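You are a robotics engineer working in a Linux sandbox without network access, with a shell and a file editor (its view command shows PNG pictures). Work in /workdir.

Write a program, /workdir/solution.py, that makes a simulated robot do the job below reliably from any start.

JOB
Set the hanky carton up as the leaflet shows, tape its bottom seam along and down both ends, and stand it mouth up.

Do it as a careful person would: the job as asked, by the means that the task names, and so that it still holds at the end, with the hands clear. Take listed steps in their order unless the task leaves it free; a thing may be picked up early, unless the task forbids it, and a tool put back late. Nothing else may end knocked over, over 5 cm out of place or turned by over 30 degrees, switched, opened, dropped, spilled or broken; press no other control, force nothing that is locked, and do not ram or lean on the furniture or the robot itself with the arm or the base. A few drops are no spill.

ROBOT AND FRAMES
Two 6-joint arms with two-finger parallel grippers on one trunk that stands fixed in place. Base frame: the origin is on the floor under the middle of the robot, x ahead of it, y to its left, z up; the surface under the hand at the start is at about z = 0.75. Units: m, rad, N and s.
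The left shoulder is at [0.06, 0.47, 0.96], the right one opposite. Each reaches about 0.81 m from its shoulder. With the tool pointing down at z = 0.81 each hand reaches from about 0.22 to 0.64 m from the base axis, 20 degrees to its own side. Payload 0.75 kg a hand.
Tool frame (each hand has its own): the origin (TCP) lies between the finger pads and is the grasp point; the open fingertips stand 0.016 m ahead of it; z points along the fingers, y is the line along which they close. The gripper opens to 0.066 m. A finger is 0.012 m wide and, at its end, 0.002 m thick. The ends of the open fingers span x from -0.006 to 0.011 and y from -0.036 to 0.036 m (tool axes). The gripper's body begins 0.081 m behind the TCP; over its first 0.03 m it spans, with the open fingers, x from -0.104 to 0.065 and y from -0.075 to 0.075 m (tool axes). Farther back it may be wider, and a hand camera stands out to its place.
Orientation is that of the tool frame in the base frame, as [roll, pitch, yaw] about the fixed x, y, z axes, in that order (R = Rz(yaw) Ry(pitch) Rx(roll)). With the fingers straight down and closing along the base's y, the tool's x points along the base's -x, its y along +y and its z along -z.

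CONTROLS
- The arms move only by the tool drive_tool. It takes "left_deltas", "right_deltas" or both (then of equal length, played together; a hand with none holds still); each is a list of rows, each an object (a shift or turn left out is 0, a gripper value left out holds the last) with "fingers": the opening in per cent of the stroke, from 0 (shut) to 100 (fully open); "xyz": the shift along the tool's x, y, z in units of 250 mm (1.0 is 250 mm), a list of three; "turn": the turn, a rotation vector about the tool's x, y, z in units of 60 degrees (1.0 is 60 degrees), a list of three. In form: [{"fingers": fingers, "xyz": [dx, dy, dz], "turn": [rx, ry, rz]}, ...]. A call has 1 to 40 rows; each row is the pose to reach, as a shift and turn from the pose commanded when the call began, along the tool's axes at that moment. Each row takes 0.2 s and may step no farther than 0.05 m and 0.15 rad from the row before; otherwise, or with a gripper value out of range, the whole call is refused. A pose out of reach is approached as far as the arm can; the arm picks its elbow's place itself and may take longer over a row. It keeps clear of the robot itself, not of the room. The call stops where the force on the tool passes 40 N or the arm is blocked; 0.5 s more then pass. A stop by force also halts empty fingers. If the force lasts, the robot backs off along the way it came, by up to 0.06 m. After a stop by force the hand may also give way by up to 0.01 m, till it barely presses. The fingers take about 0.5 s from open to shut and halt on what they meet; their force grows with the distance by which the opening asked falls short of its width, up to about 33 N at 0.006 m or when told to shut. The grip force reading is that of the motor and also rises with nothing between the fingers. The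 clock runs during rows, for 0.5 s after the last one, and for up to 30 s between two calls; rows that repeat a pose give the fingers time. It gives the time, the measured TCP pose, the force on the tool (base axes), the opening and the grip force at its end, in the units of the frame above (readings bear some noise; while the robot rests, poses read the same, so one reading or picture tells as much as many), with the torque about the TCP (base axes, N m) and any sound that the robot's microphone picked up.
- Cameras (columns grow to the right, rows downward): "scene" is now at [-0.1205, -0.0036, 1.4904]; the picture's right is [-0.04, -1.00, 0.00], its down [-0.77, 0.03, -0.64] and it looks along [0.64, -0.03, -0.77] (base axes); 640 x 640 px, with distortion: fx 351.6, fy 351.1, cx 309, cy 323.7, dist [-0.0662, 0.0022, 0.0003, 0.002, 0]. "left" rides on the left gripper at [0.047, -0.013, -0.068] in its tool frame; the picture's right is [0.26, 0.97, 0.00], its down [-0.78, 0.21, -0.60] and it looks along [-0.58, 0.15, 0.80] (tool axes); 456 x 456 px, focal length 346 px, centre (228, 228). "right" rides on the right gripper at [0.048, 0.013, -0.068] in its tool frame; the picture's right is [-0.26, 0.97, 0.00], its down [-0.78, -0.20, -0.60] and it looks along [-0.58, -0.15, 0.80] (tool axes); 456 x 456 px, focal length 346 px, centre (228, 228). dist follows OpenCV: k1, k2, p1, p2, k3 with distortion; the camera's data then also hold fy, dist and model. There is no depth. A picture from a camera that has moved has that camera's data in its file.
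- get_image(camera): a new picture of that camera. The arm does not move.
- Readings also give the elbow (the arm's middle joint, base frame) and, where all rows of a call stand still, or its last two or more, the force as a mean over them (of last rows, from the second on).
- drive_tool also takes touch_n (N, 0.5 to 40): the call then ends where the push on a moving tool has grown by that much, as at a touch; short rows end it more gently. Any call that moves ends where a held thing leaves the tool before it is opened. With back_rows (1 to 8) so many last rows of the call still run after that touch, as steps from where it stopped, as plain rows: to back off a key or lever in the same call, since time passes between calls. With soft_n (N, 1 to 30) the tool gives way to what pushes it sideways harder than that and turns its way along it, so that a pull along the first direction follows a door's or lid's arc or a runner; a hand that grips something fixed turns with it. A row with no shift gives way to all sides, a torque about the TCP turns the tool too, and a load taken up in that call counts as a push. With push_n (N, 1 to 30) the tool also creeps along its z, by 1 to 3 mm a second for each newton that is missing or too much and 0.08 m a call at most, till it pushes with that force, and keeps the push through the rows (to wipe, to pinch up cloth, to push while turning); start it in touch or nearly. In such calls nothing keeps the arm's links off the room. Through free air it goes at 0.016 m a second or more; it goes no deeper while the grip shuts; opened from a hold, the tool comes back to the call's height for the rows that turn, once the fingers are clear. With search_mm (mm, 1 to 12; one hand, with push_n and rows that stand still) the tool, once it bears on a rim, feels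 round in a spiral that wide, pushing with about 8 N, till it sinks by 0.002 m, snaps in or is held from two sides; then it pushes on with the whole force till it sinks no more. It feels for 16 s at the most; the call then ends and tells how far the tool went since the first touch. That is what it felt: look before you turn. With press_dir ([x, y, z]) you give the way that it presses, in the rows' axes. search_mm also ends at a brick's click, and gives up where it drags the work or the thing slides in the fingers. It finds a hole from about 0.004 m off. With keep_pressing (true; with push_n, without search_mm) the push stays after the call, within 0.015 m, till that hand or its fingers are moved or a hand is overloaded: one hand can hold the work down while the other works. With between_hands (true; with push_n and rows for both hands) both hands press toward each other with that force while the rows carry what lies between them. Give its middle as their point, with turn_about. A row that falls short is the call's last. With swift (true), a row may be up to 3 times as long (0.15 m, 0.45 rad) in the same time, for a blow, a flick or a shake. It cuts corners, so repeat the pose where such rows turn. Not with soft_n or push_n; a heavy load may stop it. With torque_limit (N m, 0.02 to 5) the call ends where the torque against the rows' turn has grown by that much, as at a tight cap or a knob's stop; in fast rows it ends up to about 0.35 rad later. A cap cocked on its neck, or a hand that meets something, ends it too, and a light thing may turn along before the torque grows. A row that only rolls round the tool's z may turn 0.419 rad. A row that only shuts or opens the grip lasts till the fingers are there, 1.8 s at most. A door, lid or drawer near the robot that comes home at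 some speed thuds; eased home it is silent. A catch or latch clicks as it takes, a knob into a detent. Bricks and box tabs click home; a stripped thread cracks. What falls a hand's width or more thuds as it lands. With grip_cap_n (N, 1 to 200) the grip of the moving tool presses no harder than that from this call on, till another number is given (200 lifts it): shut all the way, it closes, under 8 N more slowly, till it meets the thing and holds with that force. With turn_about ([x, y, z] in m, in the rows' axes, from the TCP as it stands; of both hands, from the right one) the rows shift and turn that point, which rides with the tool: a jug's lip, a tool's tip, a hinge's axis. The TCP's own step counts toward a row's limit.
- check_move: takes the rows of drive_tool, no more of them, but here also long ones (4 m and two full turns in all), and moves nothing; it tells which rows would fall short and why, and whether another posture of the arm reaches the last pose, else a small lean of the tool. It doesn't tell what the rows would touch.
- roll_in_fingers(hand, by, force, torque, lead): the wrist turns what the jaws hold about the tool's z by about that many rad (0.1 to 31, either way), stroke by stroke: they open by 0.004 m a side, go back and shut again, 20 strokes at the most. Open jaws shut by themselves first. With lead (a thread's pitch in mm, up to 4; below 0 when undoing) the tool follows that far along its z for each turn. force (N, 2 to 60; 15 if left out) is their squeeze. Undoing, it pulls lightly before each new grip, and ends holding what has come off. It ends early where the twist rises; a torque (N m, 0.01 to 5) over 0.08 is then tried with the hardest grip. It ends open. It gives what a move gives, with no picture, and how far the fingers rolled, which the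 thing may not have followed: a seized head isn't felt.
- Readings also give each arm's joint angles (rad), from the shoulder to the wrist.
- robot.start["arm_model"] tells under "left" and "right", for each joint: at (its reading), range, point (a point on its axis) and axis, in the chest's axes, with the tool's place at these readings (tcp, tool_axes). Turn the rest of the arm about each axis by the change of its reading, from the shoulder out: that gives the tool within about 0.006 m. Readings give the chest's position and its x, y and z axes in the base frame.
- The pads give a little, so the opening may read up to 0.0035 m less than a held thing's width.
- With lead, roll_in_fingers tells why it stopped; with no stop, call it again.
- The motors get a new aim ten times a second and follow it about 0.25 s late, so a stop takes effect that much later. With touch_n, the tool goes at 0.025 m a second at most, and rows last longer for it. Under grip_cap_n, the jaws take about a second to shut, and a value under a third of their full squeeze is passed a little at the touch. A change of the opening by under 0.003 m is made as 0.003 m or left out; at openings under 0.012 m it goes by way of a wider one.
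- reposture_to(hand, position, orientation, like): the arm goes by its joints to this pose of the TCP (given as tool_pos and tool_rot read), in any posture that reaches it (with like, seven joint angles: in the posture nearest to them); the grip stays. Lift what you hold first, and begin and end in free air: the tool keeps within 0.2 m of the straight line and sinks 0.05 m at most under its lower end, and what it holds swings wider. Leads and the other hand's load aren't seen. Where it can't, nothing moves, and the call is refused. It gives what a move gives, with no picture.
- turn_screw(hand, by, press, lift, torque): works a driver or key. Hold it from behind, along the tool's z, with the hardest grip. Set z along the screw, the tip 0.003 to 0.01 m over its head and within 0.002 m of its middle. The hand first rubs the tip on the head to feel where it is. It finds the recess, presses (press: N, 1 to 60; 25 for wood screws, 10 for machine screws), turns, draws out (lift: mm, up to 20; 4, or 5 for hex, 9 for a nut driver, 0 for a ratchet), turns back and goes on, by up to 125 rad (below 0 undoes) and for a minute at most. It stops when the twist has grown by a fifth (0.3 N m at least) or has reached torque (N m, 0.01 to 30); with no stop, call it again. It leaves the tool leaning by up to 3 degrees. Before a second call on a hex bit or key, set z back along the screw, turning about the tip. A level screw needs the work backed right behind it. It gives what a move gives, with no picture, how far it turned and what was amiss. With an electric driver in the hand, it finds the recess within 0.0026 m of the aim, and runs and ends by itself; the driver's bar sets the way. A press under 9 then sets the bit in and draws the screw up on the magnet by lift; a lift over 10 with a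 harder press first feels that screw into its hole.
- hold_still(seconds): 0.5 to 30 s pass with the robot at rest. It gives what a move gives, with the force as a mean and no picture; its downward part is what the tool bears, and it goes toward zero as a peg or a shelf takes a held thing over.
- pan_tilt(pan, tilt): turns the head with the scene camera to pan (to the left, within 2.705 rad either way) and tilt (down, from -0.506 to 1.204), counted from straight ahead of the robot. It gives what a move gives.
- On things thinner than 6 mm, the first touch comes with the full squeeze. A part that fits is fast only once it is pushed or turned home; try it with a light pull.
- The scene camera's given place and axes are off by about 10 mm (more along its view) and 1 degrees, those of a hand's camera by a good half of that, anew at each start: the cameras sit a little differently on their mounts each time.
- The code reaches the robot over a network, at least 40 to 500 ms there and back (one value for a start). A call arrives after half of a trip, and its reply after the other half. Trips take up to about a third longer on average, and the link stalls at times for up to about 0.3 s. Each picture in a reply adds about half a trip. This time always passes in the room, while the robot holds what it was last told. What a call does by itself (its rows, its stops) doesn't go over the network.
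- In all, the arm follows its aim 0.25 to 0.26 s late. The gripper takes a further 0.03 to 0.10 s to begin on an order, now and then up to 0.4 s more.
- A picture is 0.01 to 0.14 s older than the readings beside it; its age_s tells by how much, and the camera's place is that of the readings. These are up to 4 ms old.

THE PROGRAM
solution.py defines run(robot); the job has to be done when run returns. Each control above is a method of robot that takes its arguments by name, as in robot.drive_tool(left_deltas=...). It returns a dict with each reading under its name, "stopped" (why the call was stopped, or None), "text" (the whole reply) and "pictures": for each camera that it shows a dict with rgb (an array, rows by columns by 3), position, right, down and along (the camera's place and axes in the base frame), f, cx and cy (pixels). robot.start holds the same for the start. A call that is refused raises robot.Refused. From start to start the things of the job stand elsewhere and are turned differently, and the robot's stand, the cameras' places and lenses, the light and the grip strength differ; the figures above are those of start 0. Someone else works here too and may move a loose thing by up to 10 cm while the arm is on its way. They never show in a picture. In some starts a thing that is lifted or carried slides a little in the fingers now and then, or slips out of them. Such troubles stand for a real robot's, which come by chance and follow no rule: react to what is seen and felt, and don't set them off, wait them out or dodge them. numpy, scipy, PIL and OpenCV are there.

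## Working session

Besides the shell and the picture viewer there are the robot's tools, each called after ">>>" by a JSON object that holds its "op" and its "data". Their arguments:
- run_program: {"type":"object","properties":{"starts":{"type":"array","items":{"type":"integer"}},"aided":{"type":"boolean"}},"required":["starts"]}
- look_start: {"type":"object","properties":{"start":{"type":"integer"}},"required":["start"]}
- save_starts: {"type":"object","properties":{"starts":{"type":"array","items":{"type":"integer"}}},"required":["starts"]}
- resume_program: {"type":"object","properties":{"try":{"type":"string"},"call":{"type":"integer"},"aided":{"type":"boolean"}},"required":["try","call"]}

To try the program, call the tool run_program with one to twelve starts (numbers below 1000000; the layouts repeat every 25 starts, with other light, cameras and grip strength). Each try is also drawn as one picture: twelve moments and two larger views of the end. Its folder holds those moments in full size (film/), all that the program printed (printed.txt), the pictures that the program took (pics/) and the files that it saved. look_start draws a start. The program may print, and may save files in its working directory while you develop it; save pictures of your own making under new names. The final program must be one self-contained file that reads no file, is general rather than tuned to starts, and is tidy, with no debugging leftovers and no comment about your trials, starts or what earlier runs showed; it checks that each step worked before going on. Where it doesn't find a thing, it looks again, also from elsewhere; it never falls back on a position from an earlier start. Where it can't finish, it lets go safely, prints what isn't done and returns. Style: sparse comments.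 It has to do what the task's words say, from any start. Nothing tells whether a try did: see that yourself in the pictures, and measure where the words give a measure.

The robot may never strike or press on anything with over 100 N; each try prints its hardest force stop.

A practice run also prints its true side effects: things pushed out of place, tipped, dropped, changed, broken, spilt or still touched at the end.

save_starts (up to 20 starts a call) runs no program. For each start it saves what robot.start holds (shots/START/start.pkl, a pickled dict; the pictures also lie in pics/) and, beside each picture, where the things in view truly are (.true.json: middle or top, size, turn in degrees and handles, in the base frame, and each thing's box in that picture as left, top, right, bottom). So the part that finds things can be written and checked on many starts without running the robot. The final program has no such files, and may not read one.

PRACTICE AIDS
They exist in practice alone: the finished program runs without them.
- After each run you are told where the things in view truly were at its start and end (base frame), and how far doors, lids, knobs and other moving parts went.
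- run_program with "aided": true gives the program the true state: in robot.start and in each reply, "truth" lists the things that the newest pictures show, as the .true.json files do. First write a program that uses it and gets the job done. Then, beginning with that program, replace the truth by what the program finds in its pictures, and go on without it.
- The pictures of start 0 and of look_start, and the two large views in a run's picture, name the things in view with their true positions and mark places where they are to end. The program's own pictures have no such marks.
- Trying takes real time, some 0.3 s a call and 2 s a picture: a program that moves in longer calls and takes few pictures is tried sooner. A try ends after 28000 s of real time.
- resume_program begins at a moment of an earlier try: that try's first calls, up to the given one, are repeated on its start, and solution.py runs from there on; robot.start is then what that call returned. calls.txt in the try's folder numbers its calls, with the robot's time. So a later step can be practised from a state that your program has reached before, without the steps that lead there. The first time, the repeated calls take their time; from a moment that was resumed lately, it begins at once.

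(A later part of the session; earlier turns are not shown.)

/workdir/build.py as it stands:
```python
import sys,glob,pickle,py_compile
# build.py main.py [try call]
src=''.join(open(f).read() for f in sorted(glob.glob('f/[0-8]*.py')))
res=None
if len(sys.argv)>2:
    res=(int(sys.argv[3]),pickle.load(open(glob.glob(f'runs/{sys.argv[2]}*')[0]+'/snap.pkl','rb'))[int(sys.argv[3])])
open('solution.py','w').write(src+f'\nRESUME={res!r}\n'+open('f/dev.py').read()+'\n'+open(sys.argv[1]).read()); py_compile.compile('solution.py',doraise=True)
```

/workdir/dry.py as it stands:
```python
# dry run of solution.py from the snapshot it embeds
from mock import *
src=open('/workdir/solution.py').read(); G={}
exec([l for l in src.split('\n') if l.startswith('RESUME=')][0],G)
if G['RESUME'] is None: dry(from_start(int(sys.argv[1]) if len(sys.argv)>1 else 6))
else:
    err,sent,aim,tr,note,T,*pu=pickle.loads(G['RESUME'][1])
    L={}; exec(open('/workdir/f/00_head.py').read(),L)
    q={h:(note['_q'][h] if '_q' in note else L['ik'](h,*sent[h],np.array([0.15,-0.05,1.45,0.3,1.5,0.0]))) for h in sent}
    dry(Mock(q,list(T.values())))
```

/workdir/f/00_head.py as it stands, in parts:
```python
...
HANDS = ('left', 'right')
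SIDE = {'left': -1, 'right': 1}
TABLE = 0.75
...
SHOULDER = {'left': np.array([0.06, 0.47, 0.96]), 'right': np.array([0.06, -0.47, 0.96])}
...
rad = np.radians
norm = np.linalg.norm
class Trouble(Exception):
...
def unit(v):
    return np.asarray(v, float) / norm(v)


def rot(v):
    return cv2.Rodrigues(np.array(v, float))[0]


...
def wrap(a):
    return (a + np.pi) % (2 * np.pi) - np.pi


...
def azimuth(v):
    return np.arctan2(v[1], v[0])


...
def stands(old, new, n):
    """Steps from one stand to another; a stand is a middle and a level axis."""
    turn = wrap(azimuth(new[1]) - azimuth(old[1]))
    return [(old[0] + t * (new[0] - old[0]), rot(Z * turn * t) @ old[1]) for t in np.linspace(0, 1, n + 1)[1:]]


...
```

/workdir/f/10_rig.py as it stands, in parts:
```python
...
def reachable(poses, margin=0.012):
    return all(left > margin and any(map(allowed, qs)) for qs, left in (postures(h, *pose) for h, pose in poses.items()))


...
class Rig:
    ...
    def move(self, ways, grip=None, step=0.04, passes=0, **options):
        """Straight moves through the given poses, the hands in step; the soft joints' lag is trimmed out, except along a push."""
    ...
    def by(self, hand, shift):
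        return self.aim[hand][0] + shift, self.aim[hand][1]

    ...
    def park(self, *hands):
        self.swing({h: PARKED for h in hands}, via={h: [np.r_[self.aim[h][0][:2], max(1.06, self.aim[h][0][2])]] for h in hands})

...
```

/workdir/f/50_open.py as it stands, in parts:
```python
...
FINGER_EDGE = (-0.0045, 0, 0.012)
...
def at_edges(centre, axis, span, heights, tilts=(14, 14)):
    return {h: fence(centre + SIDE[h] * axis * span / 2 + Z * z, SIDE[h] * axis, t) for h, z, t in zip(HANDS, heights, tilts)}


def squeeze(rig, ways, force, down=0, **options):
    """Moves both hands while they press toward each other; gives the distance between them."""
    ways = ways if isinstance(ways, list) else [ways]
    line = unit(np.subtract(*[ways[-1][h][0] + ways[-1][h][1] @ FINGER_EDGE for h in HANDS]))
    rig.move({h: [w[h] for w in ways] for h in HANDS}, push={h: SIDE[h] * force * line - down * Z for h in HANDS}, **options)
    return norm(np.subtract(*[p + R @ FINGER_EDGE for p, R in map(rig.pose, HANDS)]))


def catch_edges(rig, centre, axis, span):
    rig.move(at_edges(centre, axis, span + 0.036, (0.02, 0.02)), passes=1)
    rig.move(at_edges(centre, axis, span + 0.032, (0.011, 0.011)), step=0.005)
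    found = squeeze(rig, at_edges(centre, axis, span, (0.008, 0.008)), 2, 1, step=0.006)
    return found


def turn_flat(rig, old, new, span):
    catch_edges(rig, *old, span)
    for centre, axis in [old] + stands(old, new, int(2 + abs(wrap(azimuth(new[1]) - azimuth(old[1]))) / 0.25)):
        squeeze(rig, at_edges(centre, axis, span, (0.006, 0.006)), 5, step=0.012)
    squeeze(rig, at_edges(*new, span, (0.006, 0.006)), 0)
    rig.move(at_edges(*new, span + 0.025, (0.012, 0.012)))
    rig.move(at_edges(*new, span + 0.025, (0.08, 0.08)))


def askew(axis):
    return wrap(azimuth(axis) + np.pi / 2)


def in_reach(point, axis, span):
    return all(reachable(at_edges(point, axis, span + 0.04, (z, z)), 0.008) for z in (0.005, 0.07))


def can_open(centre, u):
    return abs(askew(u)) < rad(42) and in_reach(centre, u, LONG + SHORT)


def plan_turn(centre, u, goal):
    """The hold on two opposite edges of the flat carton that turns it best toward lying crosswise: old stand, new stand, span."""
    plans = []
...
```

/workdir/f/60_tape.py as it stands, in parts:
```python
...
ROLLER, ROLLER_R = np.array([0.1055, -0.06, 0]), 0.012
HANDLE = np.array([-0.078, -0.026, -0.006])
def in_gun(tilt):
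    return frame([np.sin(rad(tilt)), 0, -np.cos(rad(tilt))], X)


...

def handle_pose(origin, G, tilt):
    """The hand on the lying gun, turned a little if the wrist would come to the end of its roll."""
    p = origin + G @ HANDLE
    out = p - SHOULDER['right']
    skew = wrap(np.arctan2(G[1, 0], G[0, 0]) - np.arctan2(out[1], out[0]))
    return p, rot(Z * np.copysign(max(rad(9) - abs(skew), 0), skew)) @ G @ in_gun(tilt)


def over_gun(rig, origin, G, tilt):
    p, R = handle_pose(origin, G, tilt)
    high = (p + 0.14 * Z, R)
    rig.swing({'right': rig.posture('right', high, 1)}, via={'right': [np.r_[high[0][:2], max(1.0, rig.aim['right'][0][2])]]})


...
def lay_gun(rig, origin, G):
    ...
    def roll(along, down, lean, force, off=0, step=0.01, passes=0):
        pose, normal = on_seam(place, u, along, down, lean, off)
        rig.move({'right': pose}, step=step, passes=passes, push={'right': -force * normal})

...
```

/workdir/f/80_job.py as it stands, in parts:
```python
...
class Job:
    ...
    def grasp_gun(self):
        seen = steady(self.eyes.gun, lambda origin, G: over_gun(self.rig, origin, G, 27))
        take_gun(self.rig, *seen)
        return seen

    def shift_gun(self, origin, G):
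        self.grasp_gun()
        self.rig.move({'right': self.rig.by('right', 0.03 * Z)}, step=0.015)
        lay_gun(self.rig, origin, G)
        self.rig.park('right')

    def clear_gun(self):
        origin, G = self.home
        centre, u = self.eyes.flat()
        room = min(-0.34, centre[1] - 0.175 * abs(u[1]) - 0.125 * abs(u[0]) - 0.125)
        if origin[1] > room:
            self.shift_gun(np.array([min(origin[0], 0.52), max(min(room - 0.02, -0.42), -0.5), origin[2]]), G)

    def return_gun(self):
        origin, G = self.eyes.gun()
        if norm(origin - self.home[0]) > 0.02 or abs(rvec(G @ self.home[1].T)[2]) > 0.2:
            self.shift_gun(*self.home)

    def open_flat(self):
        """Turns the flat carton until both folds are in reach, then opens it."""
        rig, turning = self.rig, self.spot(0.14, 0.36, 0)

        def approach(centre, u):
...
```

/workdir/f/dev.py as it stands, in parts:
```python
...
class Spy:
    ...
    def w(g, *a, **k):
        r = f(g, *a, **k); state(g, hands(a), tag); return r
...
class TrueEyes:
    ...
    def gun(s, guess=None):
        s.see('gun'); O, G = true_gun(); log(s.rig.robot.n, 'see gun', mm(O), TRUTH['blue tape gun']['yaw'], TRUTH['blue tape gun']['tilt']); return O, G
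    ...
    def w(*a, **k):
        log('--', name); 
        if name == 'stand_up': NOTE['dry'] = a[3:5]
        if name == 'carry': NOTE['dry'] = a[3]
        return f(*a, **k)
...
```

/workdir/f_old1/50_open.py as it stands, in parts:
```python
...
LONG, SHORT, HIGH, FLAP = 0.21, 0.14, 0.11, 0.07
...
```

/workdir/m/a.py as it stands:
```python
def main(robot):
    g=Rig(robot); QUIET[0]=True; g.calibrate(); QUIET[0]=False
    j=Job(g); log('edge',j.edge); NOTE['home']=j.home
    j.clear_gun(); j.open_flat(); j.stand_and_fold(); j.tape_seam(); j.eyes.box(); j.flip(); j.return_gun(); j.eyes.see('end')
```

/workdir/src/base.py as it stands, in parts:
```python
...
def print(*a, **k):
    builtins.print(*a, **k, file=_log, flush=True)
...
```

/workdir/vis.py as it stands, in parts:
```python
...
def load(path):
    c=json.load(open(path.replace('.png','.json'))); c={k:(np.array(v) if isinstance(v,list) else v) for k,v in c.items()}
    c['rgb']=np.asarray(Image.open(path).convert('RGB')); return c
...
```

>>> {"op": "run_program", "data": {"starts": [6,10], "aided": true}}

```text
start 6: the program ran to its end; ended at 69 s after 38 calls; force stops 0; side effects: tape gun is still touched; picture: runs/047_start6/film.png
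truly, at the start (base frame, m): hanky carton middle [0.466, 0.077, 0.751], turned -97.0 degrees; hanky carton left bottom flap middle [0.384, 0.123, 0.757], turned to 0.0 degrees (shut 90.0, open 0.0); hanky carton back bottom flap middle [0.359, -0.05, 0.76], turned to 0.0 degrees (shut 90.0, open 0.0); hanky carton front bottom flap middle [0.377, 0.089, 0.751], turned to 0.0 degrees (shut 90.0, open 0.0); hanky carton left wall middle [0.471, 0.112, 0.757], turned to 2.0 degrees (shut 90.0, open 0.0); hanky carton back wall middle [0.449, -0.062, 0.76], turned to 178.0 degrees (shut 90.0, open 0.0); hanky carton left top flap middle [0.557, 0.101, 0.757], turned to 0.0 degrees (shut 90.0, open 0.0); hanky carton back top flap middle [0.538, -0.073, 0.76], turned to 0.0 degrees (shut 90.0, open 0.0); blue tape gun middle [0.466, -0.352, 0.779], turned 8.0 degrees; marker pen middle [0.605, 0.375, 0.759], turned 7.0 degrees; new tape roll middle [0.605, 0.465, 0.774], turned -90.0 degrees
truly, at the end (base frame, m): blue tape gun middle [0.467, -0.384, 0.813], turned 8.0 degrees; hanky carton back wall middle [0.449, -0.062, 0.76], turned to 178.0 degrees (shut 90.0, open 0.0); hanky carton back top flap middle [0.538, -0.073, 0.76], turned to 0.0 degrees (shut 90.0, open 0.0); hanky carton back bottom flap middle [0.359, -0.05, 0.76], turned to 0.0 degrees (shut 90.0, open 0.0); flat cup carton second long base flap middle [0.814, -0.406, 0.783], turned to 0.0 degrees (shut 90.0, open 0.0); flat cup carton first short base flap middle [0.814, -0.371, 0.786], turned to 0.1 degrees (shut 90.0, open 0.0); flat sock carton second long base flap middle [0.815, -0.411, 0.777], turned to -0.0 degrees (shut 90.0, open 0.0); flat tea carton second long base flap middle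 [0.818, -0.395, 0.77], turned to -0.0 degrees (shut 90.0, open 0.0); flat tea carton first short base flap middle [0.818, -0.373, 0.774], turned to 0.1 degrees (shut 90.0, open 0.0); flat candle carton second long base flap middle [0.825, -0.403, 0.758], turned to -0.0 degrees (shut 90.0, open 0.0); flat biscuit carton second long base flap middle [0.827, -0.399, 0.789], turned to 0.0 degrees (shut 90.0, open 0.0); flat biscuit carton first short base flap middle [0.83, -0.37, 0.792], turned to 0.1 degrees (shut 90.0, open 0.0); flat towel carton second long base flap middle [0.834, -0.401, 0.764], turned to 0.0 degrees (shut 90.0, open 0.0); new tape roll middle [0.605, 0.465, 0.774], turned -90.0 degrees; marker pen middle [0.605, 0.375, 0.759], turned 7.0 degrees; flat sock carton first long base flap middle [0.811, -0.551, 0.78], turned to 0.0 degrees (shut 90.0, open 0.0)
truly, parts that move: hanky carton left bottom flap turns from 90 (shut) to 0 (open) degrees: 0 at the start, 0 to 0 on the way, 0 at the end; hanky carton back bottom flap turns from 90 (shut) to 0 (open) degrees: 0 at the start, 0 to 0 on the way, 0 at the end; hanky carton front bottom flap turns from 90 (shut) to 0 (open) degrees: 0 at the start, 0 to 0 on the way, 0 at the end; hanky carton left wall turns from 90 (shut) to 0 (open) degrees: 2 at the start, 2 to 2 on the way, 2 at the end; hanky carton back wall turns from 90 (shut) to 0 (open) degrees: 178 at the start, 178 to 178 on the way, 178 at the end; hanky carton left top flap turns from 90 (shut) to 0 (open) degrees: 0 at the start, 0 to 0 on the way, 0 at the end; hanky carton back top flap turns from 90 (shut) to 0 (open) degrees: 0 at the start, 0 to 0 on the way, 0 at the end; hanky carton front top flap turns from 90 (shut) to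 0 (open) degrees: 0 at the start, 0 to 0 on the way, 0 at the end

start 10: the program ran to its end; ended at 111 s after 70 calls; force stops 0; side effects: none; picture: runs/047_start10/film.png
truly, at the start (base frame, m): hanky carton middle [0.376, -0.07, 0.751], turned -81.0 degrees; hanky carton left wall middle [0.37, -0.036, 0.757], turned to 2.0 degrees (shut 90.0, open 0.0); hanky carton left bottom flap middle [0.284, -0.049, 0.757], turned to 0.0 degrees (shut 90.0, open 0.0); hanky carton left top flap middle [0.456, -0.022, 0.757], turned to 0.0 degrees (shut 90.0, open 0.0); hanky carton front bottom flap middle [0.287, -0.085, 0.751], turned to 0.0 degrees (shut 90.0, open 0.0); hanky carton front top flap middle [0.465, -0.056, 0.751], turned to 0.0 degrees (shut 90.0, open 0.0); hanky carton back bottom flap middle [0.309, -0.223, 0.76], turned to 0.0 degrees (shut 90.0, open 0.0); hanky carton back wall middle [0.398, -0.208, 0.76], turned to 178.0 degrees (shut 90.0, open 0.0); hanky carton back top flap middle [0.487, -0.194, 0.76], turned to 0.0 degrees (shut 90.0, open 0.0); marker pen middle [0.555, 0.275, 0.759], turned 7.0 degrees; carton leaflet middle [0.714, -0.073, 0.883], turned -81.0 degrees; new tape roll middle [0.555, 0.365, 0.774], turned -90.0 degrees; blue tape gun middle [0.413, -0.455, 0.779], turned -8.0 degrees
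truly, at the end (base frame, m): hanky carton middle [0.371, -0.044, 0.751], turned -80.0 degrees; blue tape gun middle [0.415, -0.479, 0.779], turned -12.0 degrees; new tape roll middle [0.555, 0.365, 0.774], turned -90.0 degrees; marker pen middle [0.555, 0.275, 0.759], turned 7.0 degrees; hanky carton right top flap middle [0.489, -0.201, 0.754], turned to -0.0 degrees (shut 90.0, open 0.0); hanky carton back wall middle [0.397, -0.182, 0.76], turned to 178.0 degrees (shut 90.0, open 0.0); hanky carton back top flap middle [0.486, -0.165, 0.76], turned to 0.0 degrees (shut 90.0, open 0.0); hanky carton back bottom flap middle [0.308, -0.198, 0.76], turned to 0.0 degrees (shut 90.0, open 0.0)
truly, parts that move: hanky carton left wall turns from 90 (shut) to 0 (open) degrees: 2 at the start, 2 to 2 on the way, 2 at the end; hanky carton left bottom flap turns from 90 (shut) to 0 (open) degrees: 0 at the start, 0 to 0 on the way, 0 at the end; hanky carton left top flap turns from 90 (shut) to 0 (open) degrees: 0 at the start, 0 to 0 on the way, 0 at the end; hanky carton front bottom flap turns from 90 (shut) to 0 (open) degrees: 0 at the start, 0 to 0 on the way, 0 at the end; hanky carton front top flap turns from 90 (shut) to 0 (open) degrees: 0 at the start, 0 to 0 on the way, 0 at the end; hanky carton back bottom flap turns from 90 (shut) to 0 (open) degrees: 0 at the start, 0 to 0 on the way, 0 at the end; hanky carton back wall turns from 90 (shut) to 0 (open) degrees: 178 at the start, 178 to 178 on the way, 178 at the end; hanky carton back top flap turns from 90 (shut) to 0 (open) degrees: 0 at the start, 0 to 0 on the way, 0 at the end
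```

```bash
cd /workdir; cat runs/047_start6/log.txt | cut -c1-220; cat runs/047_start10/log.txt | cut -c1-220
```

```text
28 see gun [499 -338 779] 8.0 0
edge 0.26
29 42s see flat [458 9 759] -97 v[ 0.99 -0.13 -0.  ] W=2  
30 see gun [499 -338 779] 8.0 0
31 60s sw r[426 -372 912] e[0 2 -1] F[1 -1 2] w66 W=2  [466 77 751] -97/0
32 see gun [499 -338 779] 8.0 0
-- take_gun
33 62s m r[427 -372 814] e[1 3 1] F[1 0 1] W=2  [466 77 751] -97/0
35 64s m r[425 -373 773] e[-1 1 0] F[-1 -1 1] W=2  [466 77 751] -97/0
36 66s g r[425 -373 773] e[-1 1 0] F[-1 1 2] w22 W=2  [466 77 751] -97/0
37 67s m r[426 -373 806] e[0 1 3] F[2 0 -6] W=2  [466 77 751] -97/0
-- lay_gun
  !! 38 drive_tool right hand out of reach, approached as far as the arm can: row 3 (row 3: joint 6 at its end (1 is at the shoulder); short by 0.011 m and 0.017 rad)
ENDED Trouble('a pose is out of reach')
28 see gun [449 -450 779] -8.0 0
edge 0.21000000000000008
29 39s see flat [387 -137 759] -81 v[ 0.99  0.16 -0.  ] W=2  
30 see gun [449 -450 779] -8.0 0
31 58s sw r[368 -463 912] e[0 2 -1] F[0 -0 3] w66 W=2  [376 -70 751] -81/0
32 see gun [449 -450 779] -8.0 0
-- take_gun
33 59s m r[369 -461 814] e[1 4 1] F[-0 1 0] W=2  [376 -70 751] -81/0
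35 61s m r[368 -464 773] e[0 2 -0] F[1 -0 0] W=2  [376 -70 751] -81/0
36 63s g r[368 -466 773] e[0 -1 -0] F[1 -0 3] w22 W=2  [376 -70 751] -81/0
37 64s m r[368 -464 804] e[-0 2 1] F[2 1 -5] W=2  [376 -70 751] -81/0
-- lay_gun
39 66s m r[369 -490 802] e[1 0 -1] F[-0 -0 -4] W=2  [376 -70 751] -81/0
40 67s m r[369 -488 777] e[1 2 2] F[-2 -1 1] W=2  [376 -70 751] -81/0
41 68s g r[370 -488 777] e[2 2 2] F[1 -0 -0] w66 W=2  [376 -70 751] -81/0
42 71s m r[368 -488 913] e[0 2 0] F[0 -0 -3] W=2  [376 -70 751] -81/0
43 76s sw r[434 -354 1127] e[0 -0 -1] F[-4 -0 -2] w66 W=2  [376 -70 751] -81/0
44 76s see flat [387 -137 759] -81 v[ 0.99  0.16 -0.  ] W=2  
45 80s sw l[355 63 833] e[1 1 2] F[-3 3 1] w66 r[418 -334 830] e[-1 3 -0] F[-1 0 2] w66 W=2  [376 -70 751] -81/0
46 80s see flat [387 -137 759] -81 v[ 0.99  0.16 -0.  ] W=2  
-- open_tube
48 82s m l[355 60 781] e[1 -0 0] F[1 -0 2] r[418 -334 779] e[-1 1 -1] F[-0 1 1] W=2  [376 -70 751] -81/0
49 83s m l[354 59 771] e[-1 0 -0] F[-2 3 1] r[418 -333 772] e[0 0 0] F[1 -0 1] W=2  [376 -70 751] -81/0
50 84s m l[357 41 770] e[-1 -1 2] F[-4 6 3] r[412 -316 767] e[-3 1 -1] F[-3 -3 1] W=2  [374 -66 751] -80/0
51 85s m l[355 28 776] e[-2 -14 8] F[-2 2 0] r[413 -302 770] e[-2 16 1] F[-2 -1 0] W=2  [372 -52 751] -79/0
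52 86s m l[359 18 783] e[2 -24 15] F[-2 3 1] r[412 -295 770] e[-4 23 2] F[-2 -1 3] W=2  [371 -45 751] -79/0
53 88s m l[354 17 854] e[-4 -26 18] F[0 0 -2] r[408 -288 845] e[-7 29 4] F[0 -0 -3] W=2  [371 -44 751] -80/0
54 89s m l[374 63 852] e[-4 -30 16] F[3 -4 -1] r[410 -238 847] e[-7 31 6] F[-3 -1 2] W=2  [371 -44 751] -80/0
55 90s m l[393 113 849] e[-7 -30 14] F[4 -3 -2] r[411 -188 848] e[-7 33 7] F[-3 -2 0] W=2  [371 -44 751] -80/0
56 92s m l[412 160 846] e[-8 -32 10] F[3 -2 -1] r[410 -138 851] e[-10 34 11] F[-4 -2 -0] W=2  [371 -44 751] -80/0
57 93s m l[416 154 845] e[-4 -39 11] F[2 -2 -1] r[414 -132 846] e[-6 40 5] F[-4 -3 -0] W=2  [371 -44 751] -80/0
58 94s m l[414 148 840] e[-6 -34 5] F[0 0 1] r[414 -124 844] e[-6 35 3] F[2 1 1] W=2  [371 -44 751] -80/0
59 95s m l[414 138 857] e[-6 -34 8] F[0 -0 -2] r[412 -118 869] e[-8 33 6] F[1 0 -2] W=2  [371 -44 751] -80/0
60 96s m l[414 127 874] e[-6 -33 8] F[-0 0 -2] r[411 -106 883] e[-9 32 3] F[2 0 -2] W=2  [371 -44 751] -80/0
61 98s m l[412 109 898] e[-8 -32 11] F[2 -2 -2] r[410 -87 902] e[-10 32 4] F[-4 -4 -0] W=2  [371 -44 751] -80/0
62 99s m l[410 89 908] e[-10 -31 6] F[-1 0 0] r[409 -67 914] e[-11 31 4] F[-3 -3 -0] W=2  [371 -44 751] -80/0
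63 100s m l[411 73 914] e[-9 -30 7] F[-2 2 0] r[408 -48 918] e[-12 31 4] F[-4 -5 0] W=2  [371 -44 751] -80/0
64 101s m l[411 60 915] e[-9 -29 3] F[-2 2 1] r[409 -37 918] e[-11 28 5] F[-4 -4 -0] W=2  [371 -44 751] -80/0
65 103s m l[421 90 887] e[1 -16 6] F[1 -0 1] r[419 -72 905] e[-1 12 -8] F[5 5 -1] W=2  [371 -44 751] -80/0
66 104s m l[421 107 848] e[1 -10 7] F[0 -0 2] r[421 -90 906] e[1 6 -6] F[5 4 -1] W=2  [371 -44 751] -80/0
67 106s m l[420 115 804] e[-0 -7 5] F[0 -0 2] r[423 -99 907] e[3 2 -3] F[5 2 -0] W=2  [371 -44 751] -80/0
68 107s m l[421 170 821] e[1 -2 2] F[3 -2 -2] r[422 -151 932] e[2 1 1] F[4 2 -2] W=2  [371 -44 751] -80/0
69 111s sw l[431 357 1130] e[-3 3 2] F[-0 -1 -2] w66 r[433 -355 1128] e[-1 -1 0] F[1 0 -2] w66 W=2  [371 -44 751] -80/0
70 111s see tube [384 -112 759] -80 v[ 0.98  0.18 -0.  ] W=2  
ENDED Trouble('no tube')
```

```bash
cd /workdir && head -16 runs/022_start6/log.txt | cut -c1-200; echo; head -12 runs/021_start6/log.txt | cut -c1-200; echo; head -12 runs/020_start6/log.txt | cut -c1-200; ls src; python3 - <<'E'
from lib import *
import pickle
for r in ('047_start10','047_start6','019'):
    S=pickle.load(open(glob.glob(f'runs/{r}*')[0]+'/snap.pkl','rb')); e=pickle.loads(S[max(S)])[0]
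    print(r,{h:np.degrees(e[h][6:]).round(1) for h in HANDS})
E
```

```text
30 56s sw l[480 209 813] e[-2 1 2] F[-4 1 1] w66 r[434 -194 813] e[1 -1 3] F[-2 0 1] w66 W=2  [466 77 751] -97/0
32 57s m l[483 207 784] e[1 -2 3] F[-0 1 2] r[434 -192 782] e[1 1 2] F[1 1 1] W=2  [466 77 751] -97/0
33 58s m l[483 206 771] e[1 0 -0] F[0 0 1] r[432 -191 771] e[-1 0 -0] F[-1 -1 2] W=2  [466 77 751] -97/0
34 60s m l[483 201 769] e[3 13 0] F[-13 11 15] r[436 -186 769] e[1 -12 0] F[-13 -14 18] W=2  [466 77 751] -97/0
  span 0.3755
35 60s m l[480 190 770] e[0 2 1] F[-1 12 1] r[435 -171 772] e[-0 2 3] F[-3 -14 1] W=2  [467 81 752] -97/0
  span 0.35
36 63s m l[478 189 823] e[-2 1 -13] F[2 13 -4] r[436 -172 831] e[0 1 -10] F[-1 -13 -4] W=2  [465 80 806] -96/2
  span 0.3498
37 64s m l[473 170 843] e[-7 -20 8] F[4 9 1] r[430 -156 849] e[-5 17 8] F[-1 -8 2] W=56  [460 65 788] -97/21
  span 0.313
38 65s m l[481 168 849] e[3 -10 14] F[-1 14 7] r[438 -150 856] e[1 11 15] F[-11 -19 13] W=63  [466 64 793] -98/23
  span 0.304
39 66s m l[480 170 846] e[3 2 -3] F[-3 17 4] r[443 -147 861] e[5 5 -2] F[-10 -18 12] W=65  [467 65 791] -97/22
  span 0.3013
40 67s m l[481 164 858] e[5 7 -8] F[0 16 4] r[443 -131 876] e[4 9 -4] F[2 -9 5] W=78  [467 61 797] -97/26

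30 56s sw l[480 209 812] e[-2 1 2] F[-4 1 1] w66 r[434 -194 813] e[1 -1 3] F[-2 0 1] w66 W=2  [466 77 751] -97/0
32 57s m l[484 206 784] e[2 -2 4] F[1 0 2] r[434 -192 783] e[1 1 2] F[1 1 1] W=2  [466 77 751] -97/0
34 59s m l[483 206 769] e[1 1 -1] F[3 0 8] r[430 -191 769] e[-3 -0 -1] F[-5 -4 5] W=2  [466 77 751] -97/0
35 61s m l[485 202 769] e[5 14 1] F[-5 9 9] r[435 -169 769] e[-1 4 0] F[-4 -2 1] W=2  [467 85 751] -98/0
  span 0.3601
36 62s m l[483 195 769] e[3 6 1] F[-4 12 6] r[438 -167 771] e[2 7 3] F[-5 -12 2] W=2  [469 86 752] -96/0
  span 0.3499
37 63s m l[475 193 781] e[-4 5 -15] F[2 12 -4] r[434 -168 788] e[-1 5 -13] F[-2 -12 -4] W=2  [463 85 765] -96/2
  span 0.3494
38 64s m l[484 195 792] e[5 9 -3] F[9 15 -3] r[441 -168 799] e[6 4 -1] F[1 -14 -2] W=2  [471 85 777] -96/1
  span 0.3502
39 65s m l[481 197 793] e[1 9 -1] F[9 15 -3] r[437 -168 799] e[2 4 -1] F[1 -14 -2] W=2  [467 86 778] -96/1

29 55s sw l[480 207 814] e[-2 0 2] F[-3 1 1] w66 r[435 -194 814] e[2 -2 2] F[-3 -0 1] w66 W=2  [466 77 751] -97/0
31 57s m l[484 205 786] e[2 -2 4] F[1 0 2] r[435 -191 784] e[2 1 2] F[1 1 1] W=2  [466 77 751] -97/0
32 58s m l[482 203 769] e[1 3 1] F[-2 3 8] r[431 -187 769] e[-3 -2 1] F[-6 -6 8] W=2  [466 77 751] -97/0
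33 60s m l[486 199 769] e[8 20 0] F[-12 12 15] r[443 -180 769] e[6 -15 -0] F[-10 -14 17] W=2  [466 77 751] -97/0
   span 0.3695 tilts [np.float64(13.9), np.float64(13.7)] z [np.float64(0.0072), np.float64(0.0068)]
34 60s m l[488 196 769] e[10 16 0] F[-10 14 16] r[445 -176 768] e[8 -11 -0] F[-5 -13 13] W=2  [467 80 751] -98/0
   span 0.3621 tilts [np.float64(13.7), np.float64(13.7)] z [np.float64(0.0073), np.float64(0.0065)]
35 61s m l[490 194 769] e[11 14 0] F[-1 14 16] r[444 -172 769] e[8 -7 -0] F[-1 -14 10] W=2  [468 83 752] -98/0
   span 0.357 tilts [np.float64(13.7), np.float64(13.6)] z [np.float64(0.0072), np.float64(0.0066)]
36 62s m l[478 188 770] e[-1 3 -22] F[6 10 -3] r[432 -174 776] e[-4 -4 -21] F[2 -9 -2] W=2  [456 79 754] -98/1
   span 0.3537 tilts [np.float64(12.6), np.float64(12.0)] z [np.float64(0.0075), np.float64(0.0143)]
37 63s m l[475 188 777] e[-3 11 -15] F[2 16 -3] r[434 -173 785] e[-3 -11 -12] F[-1 -16 -2] W=2  [455 80 762] -97/1
base.py
e1.py
e10.py
e11.py
e12.py
e13.py
e2.py
e3.py
e4.py
e5.py
e6.py
e7.py
e8.py
e9.py
kin.py
srv.py
047_start10 {'left': array([ 1.2,  0.5, -0.2, -2.1, -1. ,  1. ]), 'right': array([-0.6,  0.1,  0.4,  0.4,  1.3, -0.3])}
047_start6 {'left': array([ 2.2,  0.1, -0.2, -5.2, -2. ,  0.9]), 'right': array([-0.2,  0.1, -0.3, -0.7,  1.1, -2.4])}
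019 {'left': array([ 2.2,  0.1, -0.2, -5.2, -2. ,  1.1]), 'right': array([-0.2,  0.1, -0.3, -0.7,  1.1, -2.5])}
```

```bash
cd /workdir && python3 - <<'E'
s=open('f/50_open.py').read()
a=s.index('def catch_edges'); b=s.index('def askew')
s=s[:a]+'''def catch_edges(rig, centre, axis, span):
    """Feels for the table, then closes in just above it, as upright as the reach allows; gives the heights and tilts."""
    tilts = [next((t for t in (4, 9) if reachable({h: at_edges(centre, axis, span, (0, 0), (t, t))[h]}, 0.008)), 14) for h in HANDS]

    def poses(gap, heights):
        return at_edges(centre, axis, span + 2 * gap, heights, tilts)

    rig.move(poses(0.022, (0.02, 0.02)), passes=1)
    rig.move(poses(0.022, (0.003, 0.003)), step=0.004, push={h: -3 * Z for h in HANDS})
    floor = np.array([(p + R @ FINGER_EDGE)[2] - TABLE for p, R in map(rig.pose, HANDS)])
    if floor.max() > 0.011:
        raise Trouble('a finger came down on the carton')
    for gap, up in ((0.026, 0.014), (0.018, 0.006), (0.011, 0.003), (0.005, 0.0015)):
        rig.move(poses(gap, floor + up), step=0.005)
    squeeze(rig, poses(-0.001, floor + 0.001), 1, step=0.004)
    if squeeze(rig, poses(-0.001, floor + 0.001), 4) < span - 0.014:
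        raise Trouble("the fingers missed the carton's edges")
    return floor, tilts


def turn_flat(rig, old, new, span):
    floor, tilts = catch_edges(rig, *old, span)
    for stand in [old] + stands(old, new, int(2 + abs(wrap(azimuth(new[1]) - azimuth(old[1]))) / 0.25)):
        squeeze(rig, at_edges(*stand, span, floor + 0.006), 5 if span > 0.3 else 3, step=0.012)
    squeeze(rig, at_edges(*new, span, floor + 0.005), 0)
    rig.move(at_edges(*new, span + 0.025, (0.018, 0.018)))
    rig.move(at_edges(*new, span + 0.025, (0.07, 0.07)))


'''+s[b:]
s=s.replace('''    catch_edges(rig, *old, span)
    for force in (7, 11):
        squeeze(rig, at_edges(*old, span, (0.008, 0.008)), force)
    flat = squeeze(rig, at_edges(*old, span, (0.075, 0.08), (14, 12)), 13, step=0.012)
''','''    squeeze(rig, at_edges(*old, span, *catch_edges(rig, *old, span)), 10)
    squeeze(rig, at_edges(*old, span, (0.025, 0.028), (14, 12)), 12, step=0.006)
    flat = squeeze(rig, at_edges(*old, span, (0.075, 0.08), (14, 12)), 13, step=0.012)
    if flat < span - 0.06:
        raise Trouble('the carton slipped from the fingers')
''')
s=s.replace("def squeeze(rig, ways, force, down=0, **options):","def squeeze(rig, poses, force, **options):")
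s=s.replace('''    ways = ways if isinstance(ways, list) else [ways]
    line = unit(np.subtract(*[ways[-1][h][0] + ways[-1][h][1] @ FINGER_EDGE for h in HANDS]))
    rig.move({h: [w[h] for w in ways] for h in HANDS}, push={h: SIDE[h] * force * line - down * Z for h in HANDS}, **options)
''','''    line = unit(np.subtract(*[p + R @ FINGER_EDGE for p, R in poses.values()]))
    rig.move(poses, push={h: SIDE[h] * force * line for h in HANDS}, **options)
''')
open('f/50_open.py','w').write(s)

s=open('f/60_tape.py').read()
a=s.index('def handle_pose'); b=s.index('def over_gun')
s=s[:a]+'''def skew(origin, G):
    """The lying gun's angle to the arm; at zero the wrist would come to the end of its roll."""
    return wrap(azimuth(G[:, 0]) - azimuth(origin + G @ HANDLE - SHOULDER['right']))


def handle_pose(origin, G, tilt):
    angle = skew(origin, G)
    return origin + G @ HANDLE, rot(Z * np.copysign(max(rad(9) - abs(angle), 0), angle)) @ G @ in_gun(tilt)


def gun_gap(origin, G, centre, u):
    """The room between the lying gun and the flat carton."""
    points = (origin - centre + np.array([[0, 0, 0], [-0.19, -0.026, 0], ROLLER]) @ G.T) @ np.c_[u, np.cross(Z, u)]
    return min(norm(np.maximum(np.abs(points) - [(LONG + SHORT) / 2, HIGH / 2 + FLAP], 0), axis=1) - [0.053, 0.015, 0.015])


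'''+s[b:]
open('f/60_tape.py','w').write(s)
s=open('f/80_job.py').read()
a=s.index('    def shift_gun'); b=s.index('    def return_gun')
s=s[:a]+'''    def shift_gun(self, origin, G):
        if skew(*self.grasp_gun()) * skew(origin, G) < 0:
            self.rig.move({'right': self.rig.by('right', 0.12 * Z)}, step=0.02)
            over_gun(self.rig, origin, G, 30)
        else:
            self.rig.move({'right': self.rig.by('right', 0.03 * Z)}, step=0.015)
        lay_gun(self.rig, origin, G)
        self.rig.park('right')

    def clear_gun(self):
        """Lays the gun aside if it is in the hands' way."""
        (origin, G), flat = self.eyes.gun(), self.eyes.flat()
        if origin[1] < -0.325 and gun_gap(origin, G, *flat) > 0.068:
            return
        for y in np.arange(-0.4, -0.52, -0.015):
            aside = np.array([min(origin[0], 0.52), y, origin[2]])
            turned = rot(Z * (azimuth(aside - SHOULDER['right']) + np.copysign(rad(20), skew(origin, G))))
            if gun_gap(aside, turned, *flat) > 0.08:
                break
        self.shift_gun(aside, turned)

'''+s[b:]
open('f/80_job.py','w').write(s)
E
python3 build.py m/a.py && for n in 0 1 5 7 14 15 18; do echo "== $n"; python3 dry.py $n 2>&1 | awk '!s[$3 $4 $5 $6]++' | tail -5; tail -1 /tmp/dry/log.txt; done
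```

```text
== 0
ENDED Trouble("the fingers missed the carton's edges")
== 1
ENDED Trouble("the fingers missed the carton's edges")
== 5
ENDED Trouble("the fingers missed the carton's edges")
== 7
ENDED Trouble("the fingers missed the carton's edges")
== 14
ENDED Trouble("the fingers missed the carton's edges")
== 15
ENDED Trouble("the fingers missed the carton's edges")
== 18
ENDED Trouble("the fingers missed the carton's edges")
```

>>> {"op": "run_program", "data": {"starts": [6,10], "aided": true}}

```text
start 6: the program ran to its end; ended at 171 s after 119 calls; force stops 0; side effects: hanky carton front bottom is still touched; hanky carton back bottom is still touched; picture: runs/048_start6/film.png
truly, at the start (base frame, m): hanky carton middle [0.466, 0.077, 0.751], turned -97.0 degrees; hanky carton left bottom flap middle [0.384, 0.123, 0.757], turned to 0.0 degrees (shut 90.0, open 0.0); hanky carton back bottom flap middle [0.359, -0.05, 0.76], turned to 0.0 degrees (shut 90.0, open 0.0); hanky carton front bottom flap middle [0.377, 0.089, 0.751], turned to 0.0 degrees (shut 90.0, open 0.0); hanky carton left wall middle [0.471, 0.112, 0.757], turned to 2.0 degrees (shut 90.0, open 0.0); hanky carton back wall middle [0.449, -0.062, 0.76], turned to 178.0 degrees (shut 90.0, open 0.0); hanky carton left top flap middle [0.557, 0.101, 0.757], turned to 0.0 degrees (shut 90.0, open 0.0); hanky carton back top flap middle [0.538, -0.073, 0.76], turned to 0.0 degrees (shut 90.0, open 0.0); blue tape gun middle [0.466, -0.352, 0.779], turned 8.0 degrees; marker pen middle [0.605, 0.375, 0.759], turned 7.0 degrees; new tape roll middle [0.605, 0.465, 0.774], turned -90.0 degrees
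truly, at the end (base frame, m): hanky carton middle [0.389, -0.115, 0.875], turned -43.0 degrees; hanky carton back bottom flap middle [0.48, -0.018, 0.961], turned to 18.9 degrees (shut 90.0, open 0.0); hanky carton front bottom flap middle [0.4, -0.103, 0.962], turned to 25.3 degrees (shut 90.0, open 0.0); hanky carton back wall middle [0.487, -0.01, 0.873], turned to 89.9 degrees (shut 90.0, open 0.0); hanky carton left bottom flap middle [0.387, -0.013, 0.93], turned to 82.7 degrees (shut 90.0, open 0.0); hanky carton right bottom flap middle [0.49, -0.111, 0.927], turned to 86.9 degrees (shut 90.0, open 0.0); hanky carton left wall middle [0.36, 0.01, 0.874], turned to 90.1 degrees (shut 90.0, open 0.0); hanky carton back top flap middle [0.479, -0.019, 0.784], turned to 16.7 degrees (shut 90.0, open 0.0); hanky carton front top flap middle [0.386, -0.119, 0.785], turned to -5.3 degrees (shut 90.0, open 0.0); hanky carton left top flap middle [0.359, 0.009, 0.787], turned to 0.0 degrees (shut 90.0, open 0.0); blue tape gun middle [0.466, -0.352, 0.779], turned 8.0 degrees; carton leaflet middle [0.796, 0.104, 0.883], turned -73.0 degrees
truly, parts that move: hanky carton left bottom flap turns from 90 (shut) to 0 (open) degrees: 0 at the start, 0 to 139.3 on the way, 82.7 at the end; hanky carton back bottom flap turns from 90 (shut) to 0 (open) degrees: 0 at the start, -1.9 to 22.5 on the way, 18.9 at the end; hanky carton front bottom flap turns from 90 (shut) to 0 (open) degrees: 0 at the start, -1.5 to 25.3 on the way, 25.3 at the end; hanky carton left wall turns from 90 (shut) to 0 (open) degrees: 2 at the start, 2 to 135.1 on the way, 90.1 at the end; hanky carton back wall turns from 90 (shut) to 0 (open) degrees: 178 at the start, 45 to 178 on the way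, 89.9 at the end; hanky carton left top flap turns from 90 (shut) to 0 (open) degrees: 0 at the start, 0 to 0 on the way, 0 at the end; hanky carton back top flap turns from 90 (shut) to 0 (open) degrees: 0 at the start, -2.9 to 16.7 on the way, 16.7 at the end; hanky carton front top flap turns from 90 (shut) to 0 (open) degrees: 0 at the start, -12.1 to 3.7 on the way, -5.3 at the end

start 10: the program ran to its end; ended at 160 s after 118 calls; force stops 0; side effects: hanky carton front bottom is still touched; hanky carton back bottom is still touched; picture: runs/048_start10/film.png
truly, at the start (base frame, m): hanky carton middle [0.376, -0.07, 0.751], turned -81.0 degrees; hanky carton left wall middle [0.37, -0.036, 0.757], turned to 2.0 degrees (shut 90.0, open 0.0); hanky carton left bottom flap middle [0.284, -0.049, 0.757], turned to 0.0 degrees (shut 90.0, open 0.0); hanky carton left top flap middle [0.456, -0.022, 0.757], turned to 0.0 degrees (shut 90.0, open 0.0); hanky carton front bottom flap middle [0.287, -0.085, 0.751], turned to 0.0 degrees (shut 90.0, open 0.0); hanky carton front top flap middle [0.465, -0.056, 0.751], turned to 0.0 degrees (shut 90.0, open 0.0); hanky carton back bottom flap middle [0.309, -0.223, 0.76], turned to 0.0 degrees (shut 90.0, open 0.0); hanky carton back wall middle [0.398, -0.208, 0.76], turned to 178.0 degrees (shut 90.0, open 0.0); hanky carton back top flap middle [0.487, -0.194, 0.76], turned to 0.0 degrees (shut 90.0, open 0.0); marker pen middle [0.555, 0.275, 0.759], turned 7.0 degrees; carton leaflet middle [0.714, -0.073, 0.883], turned -81.0 degrees; new tape roll middle [0.555, 0.365, 0.774], turned -90.0 degrees; blue tape gun middle [0.413, -0.455, 0.779], turned -8.0 degrees
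truly, at the end (base frame, m): hanky carton middle [0.395, -0.104, 0.876], turned -41.0 degrees; hanky carton front bottom flap middle [0.396, -0.104, 0.966], turned to 1.4 degrees (shut 90.0, open 0.0); hanky carton back bottom flap middle [0.492, -0.003, 0.966], turned to 5.2 degrees (shut 90.0, open 0.0); hanky carton left bottom flap middle [0.383, 0.001, 0.952], turned to 45.1 degrees (shut 90.0, open 0.0); hanky carton back wall middle [0.494, -0.001, 0.875], turned to 92.6 degrees (shut 90.0, open 0.0); hanky carton right bottom flap middle [0.499, -0.098, 0.929], turned to 86.9 degrees (shut 90.0, open 0.0); hanky carton right wall middle [0.525, -0.123, 0.876], turned to 87.4 degrees (shut 90.0, open 0.0); hanky carton left wall middle [0.364, 0.018, 0.875], turned to 87.4 degrees (shut 90.0, open 0.0); hanky carton front top flap middle [0.395, -0.105, 0.785], turned to -0.4 degrees (shut 90.0, open 0.0); hanky carton back top flap middle [0.492, -0.002, 0.785], turned to 3.5 degrees (shut 90.0, open 0.0); hanky carton right top flap middle [0.525, -0.123, 0.789], turned to 0.2 degrees (shut 90.0, open 0.0); hanky carton left top flap middle [0.364, 0.018, 0.788], turned to -1.3 degrees (shut 90.0, open 0.0); carton leaflet middle [0.714, -0.073, 0.883], turned -81.0 degrees; marker pen middle [0.555, 0.275, 0.759], turned 7.0 degrees; blue tape gun middle [0.413, -0.455, 0.779], turned -8.0 degrees; new tape roll middle [0.555, 0.365, 0.774], turned -90.0 degrees
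truly, parts that move: hanky carton left wall turns from 90 (shut) to 0 (open) degrees: 2 at the start, 2 to 135.1 on the way, 87.4 at the end; hanky carton left bottom flap turns from 90 (shut) to 0 (open) degrees: 0 at the start, 0 to 85 on the way, 45.1 at the end; hanky carton left top flap turns from 90 (shut) to 0 (open) degrees: 0 at the start, -1.3 to 1.9 on the way, -1.3 at the end; hanky carton front bottom flap turns from 90 (shut) to 0 (open) degrees: 0 at the start, -14.2 to 1.8 on the way, 1.4 at the end; hanky carton front top flap turns from 90 (shut) to 0 (open) degrees: 0 at the start, -3.5 to 18.9 on the way, -0.4 at the end; hanky carton back bottom flap turns from 90 (shut) to 0 (open) degrees: 0 at the start, -3.8 to 6.5 on the way, 5.2 at the end; hanky carton back wall turns from 90 (shut) to 0 (open) degrees: 178 at the start, 45 to 178 on the way, 92.6 at the end; hanky carton back top flap turns from 90 (shut) to 0 (open) degrees: 0 at the start, -18.9 to 3.6 on the way, 3.5 at the end
```

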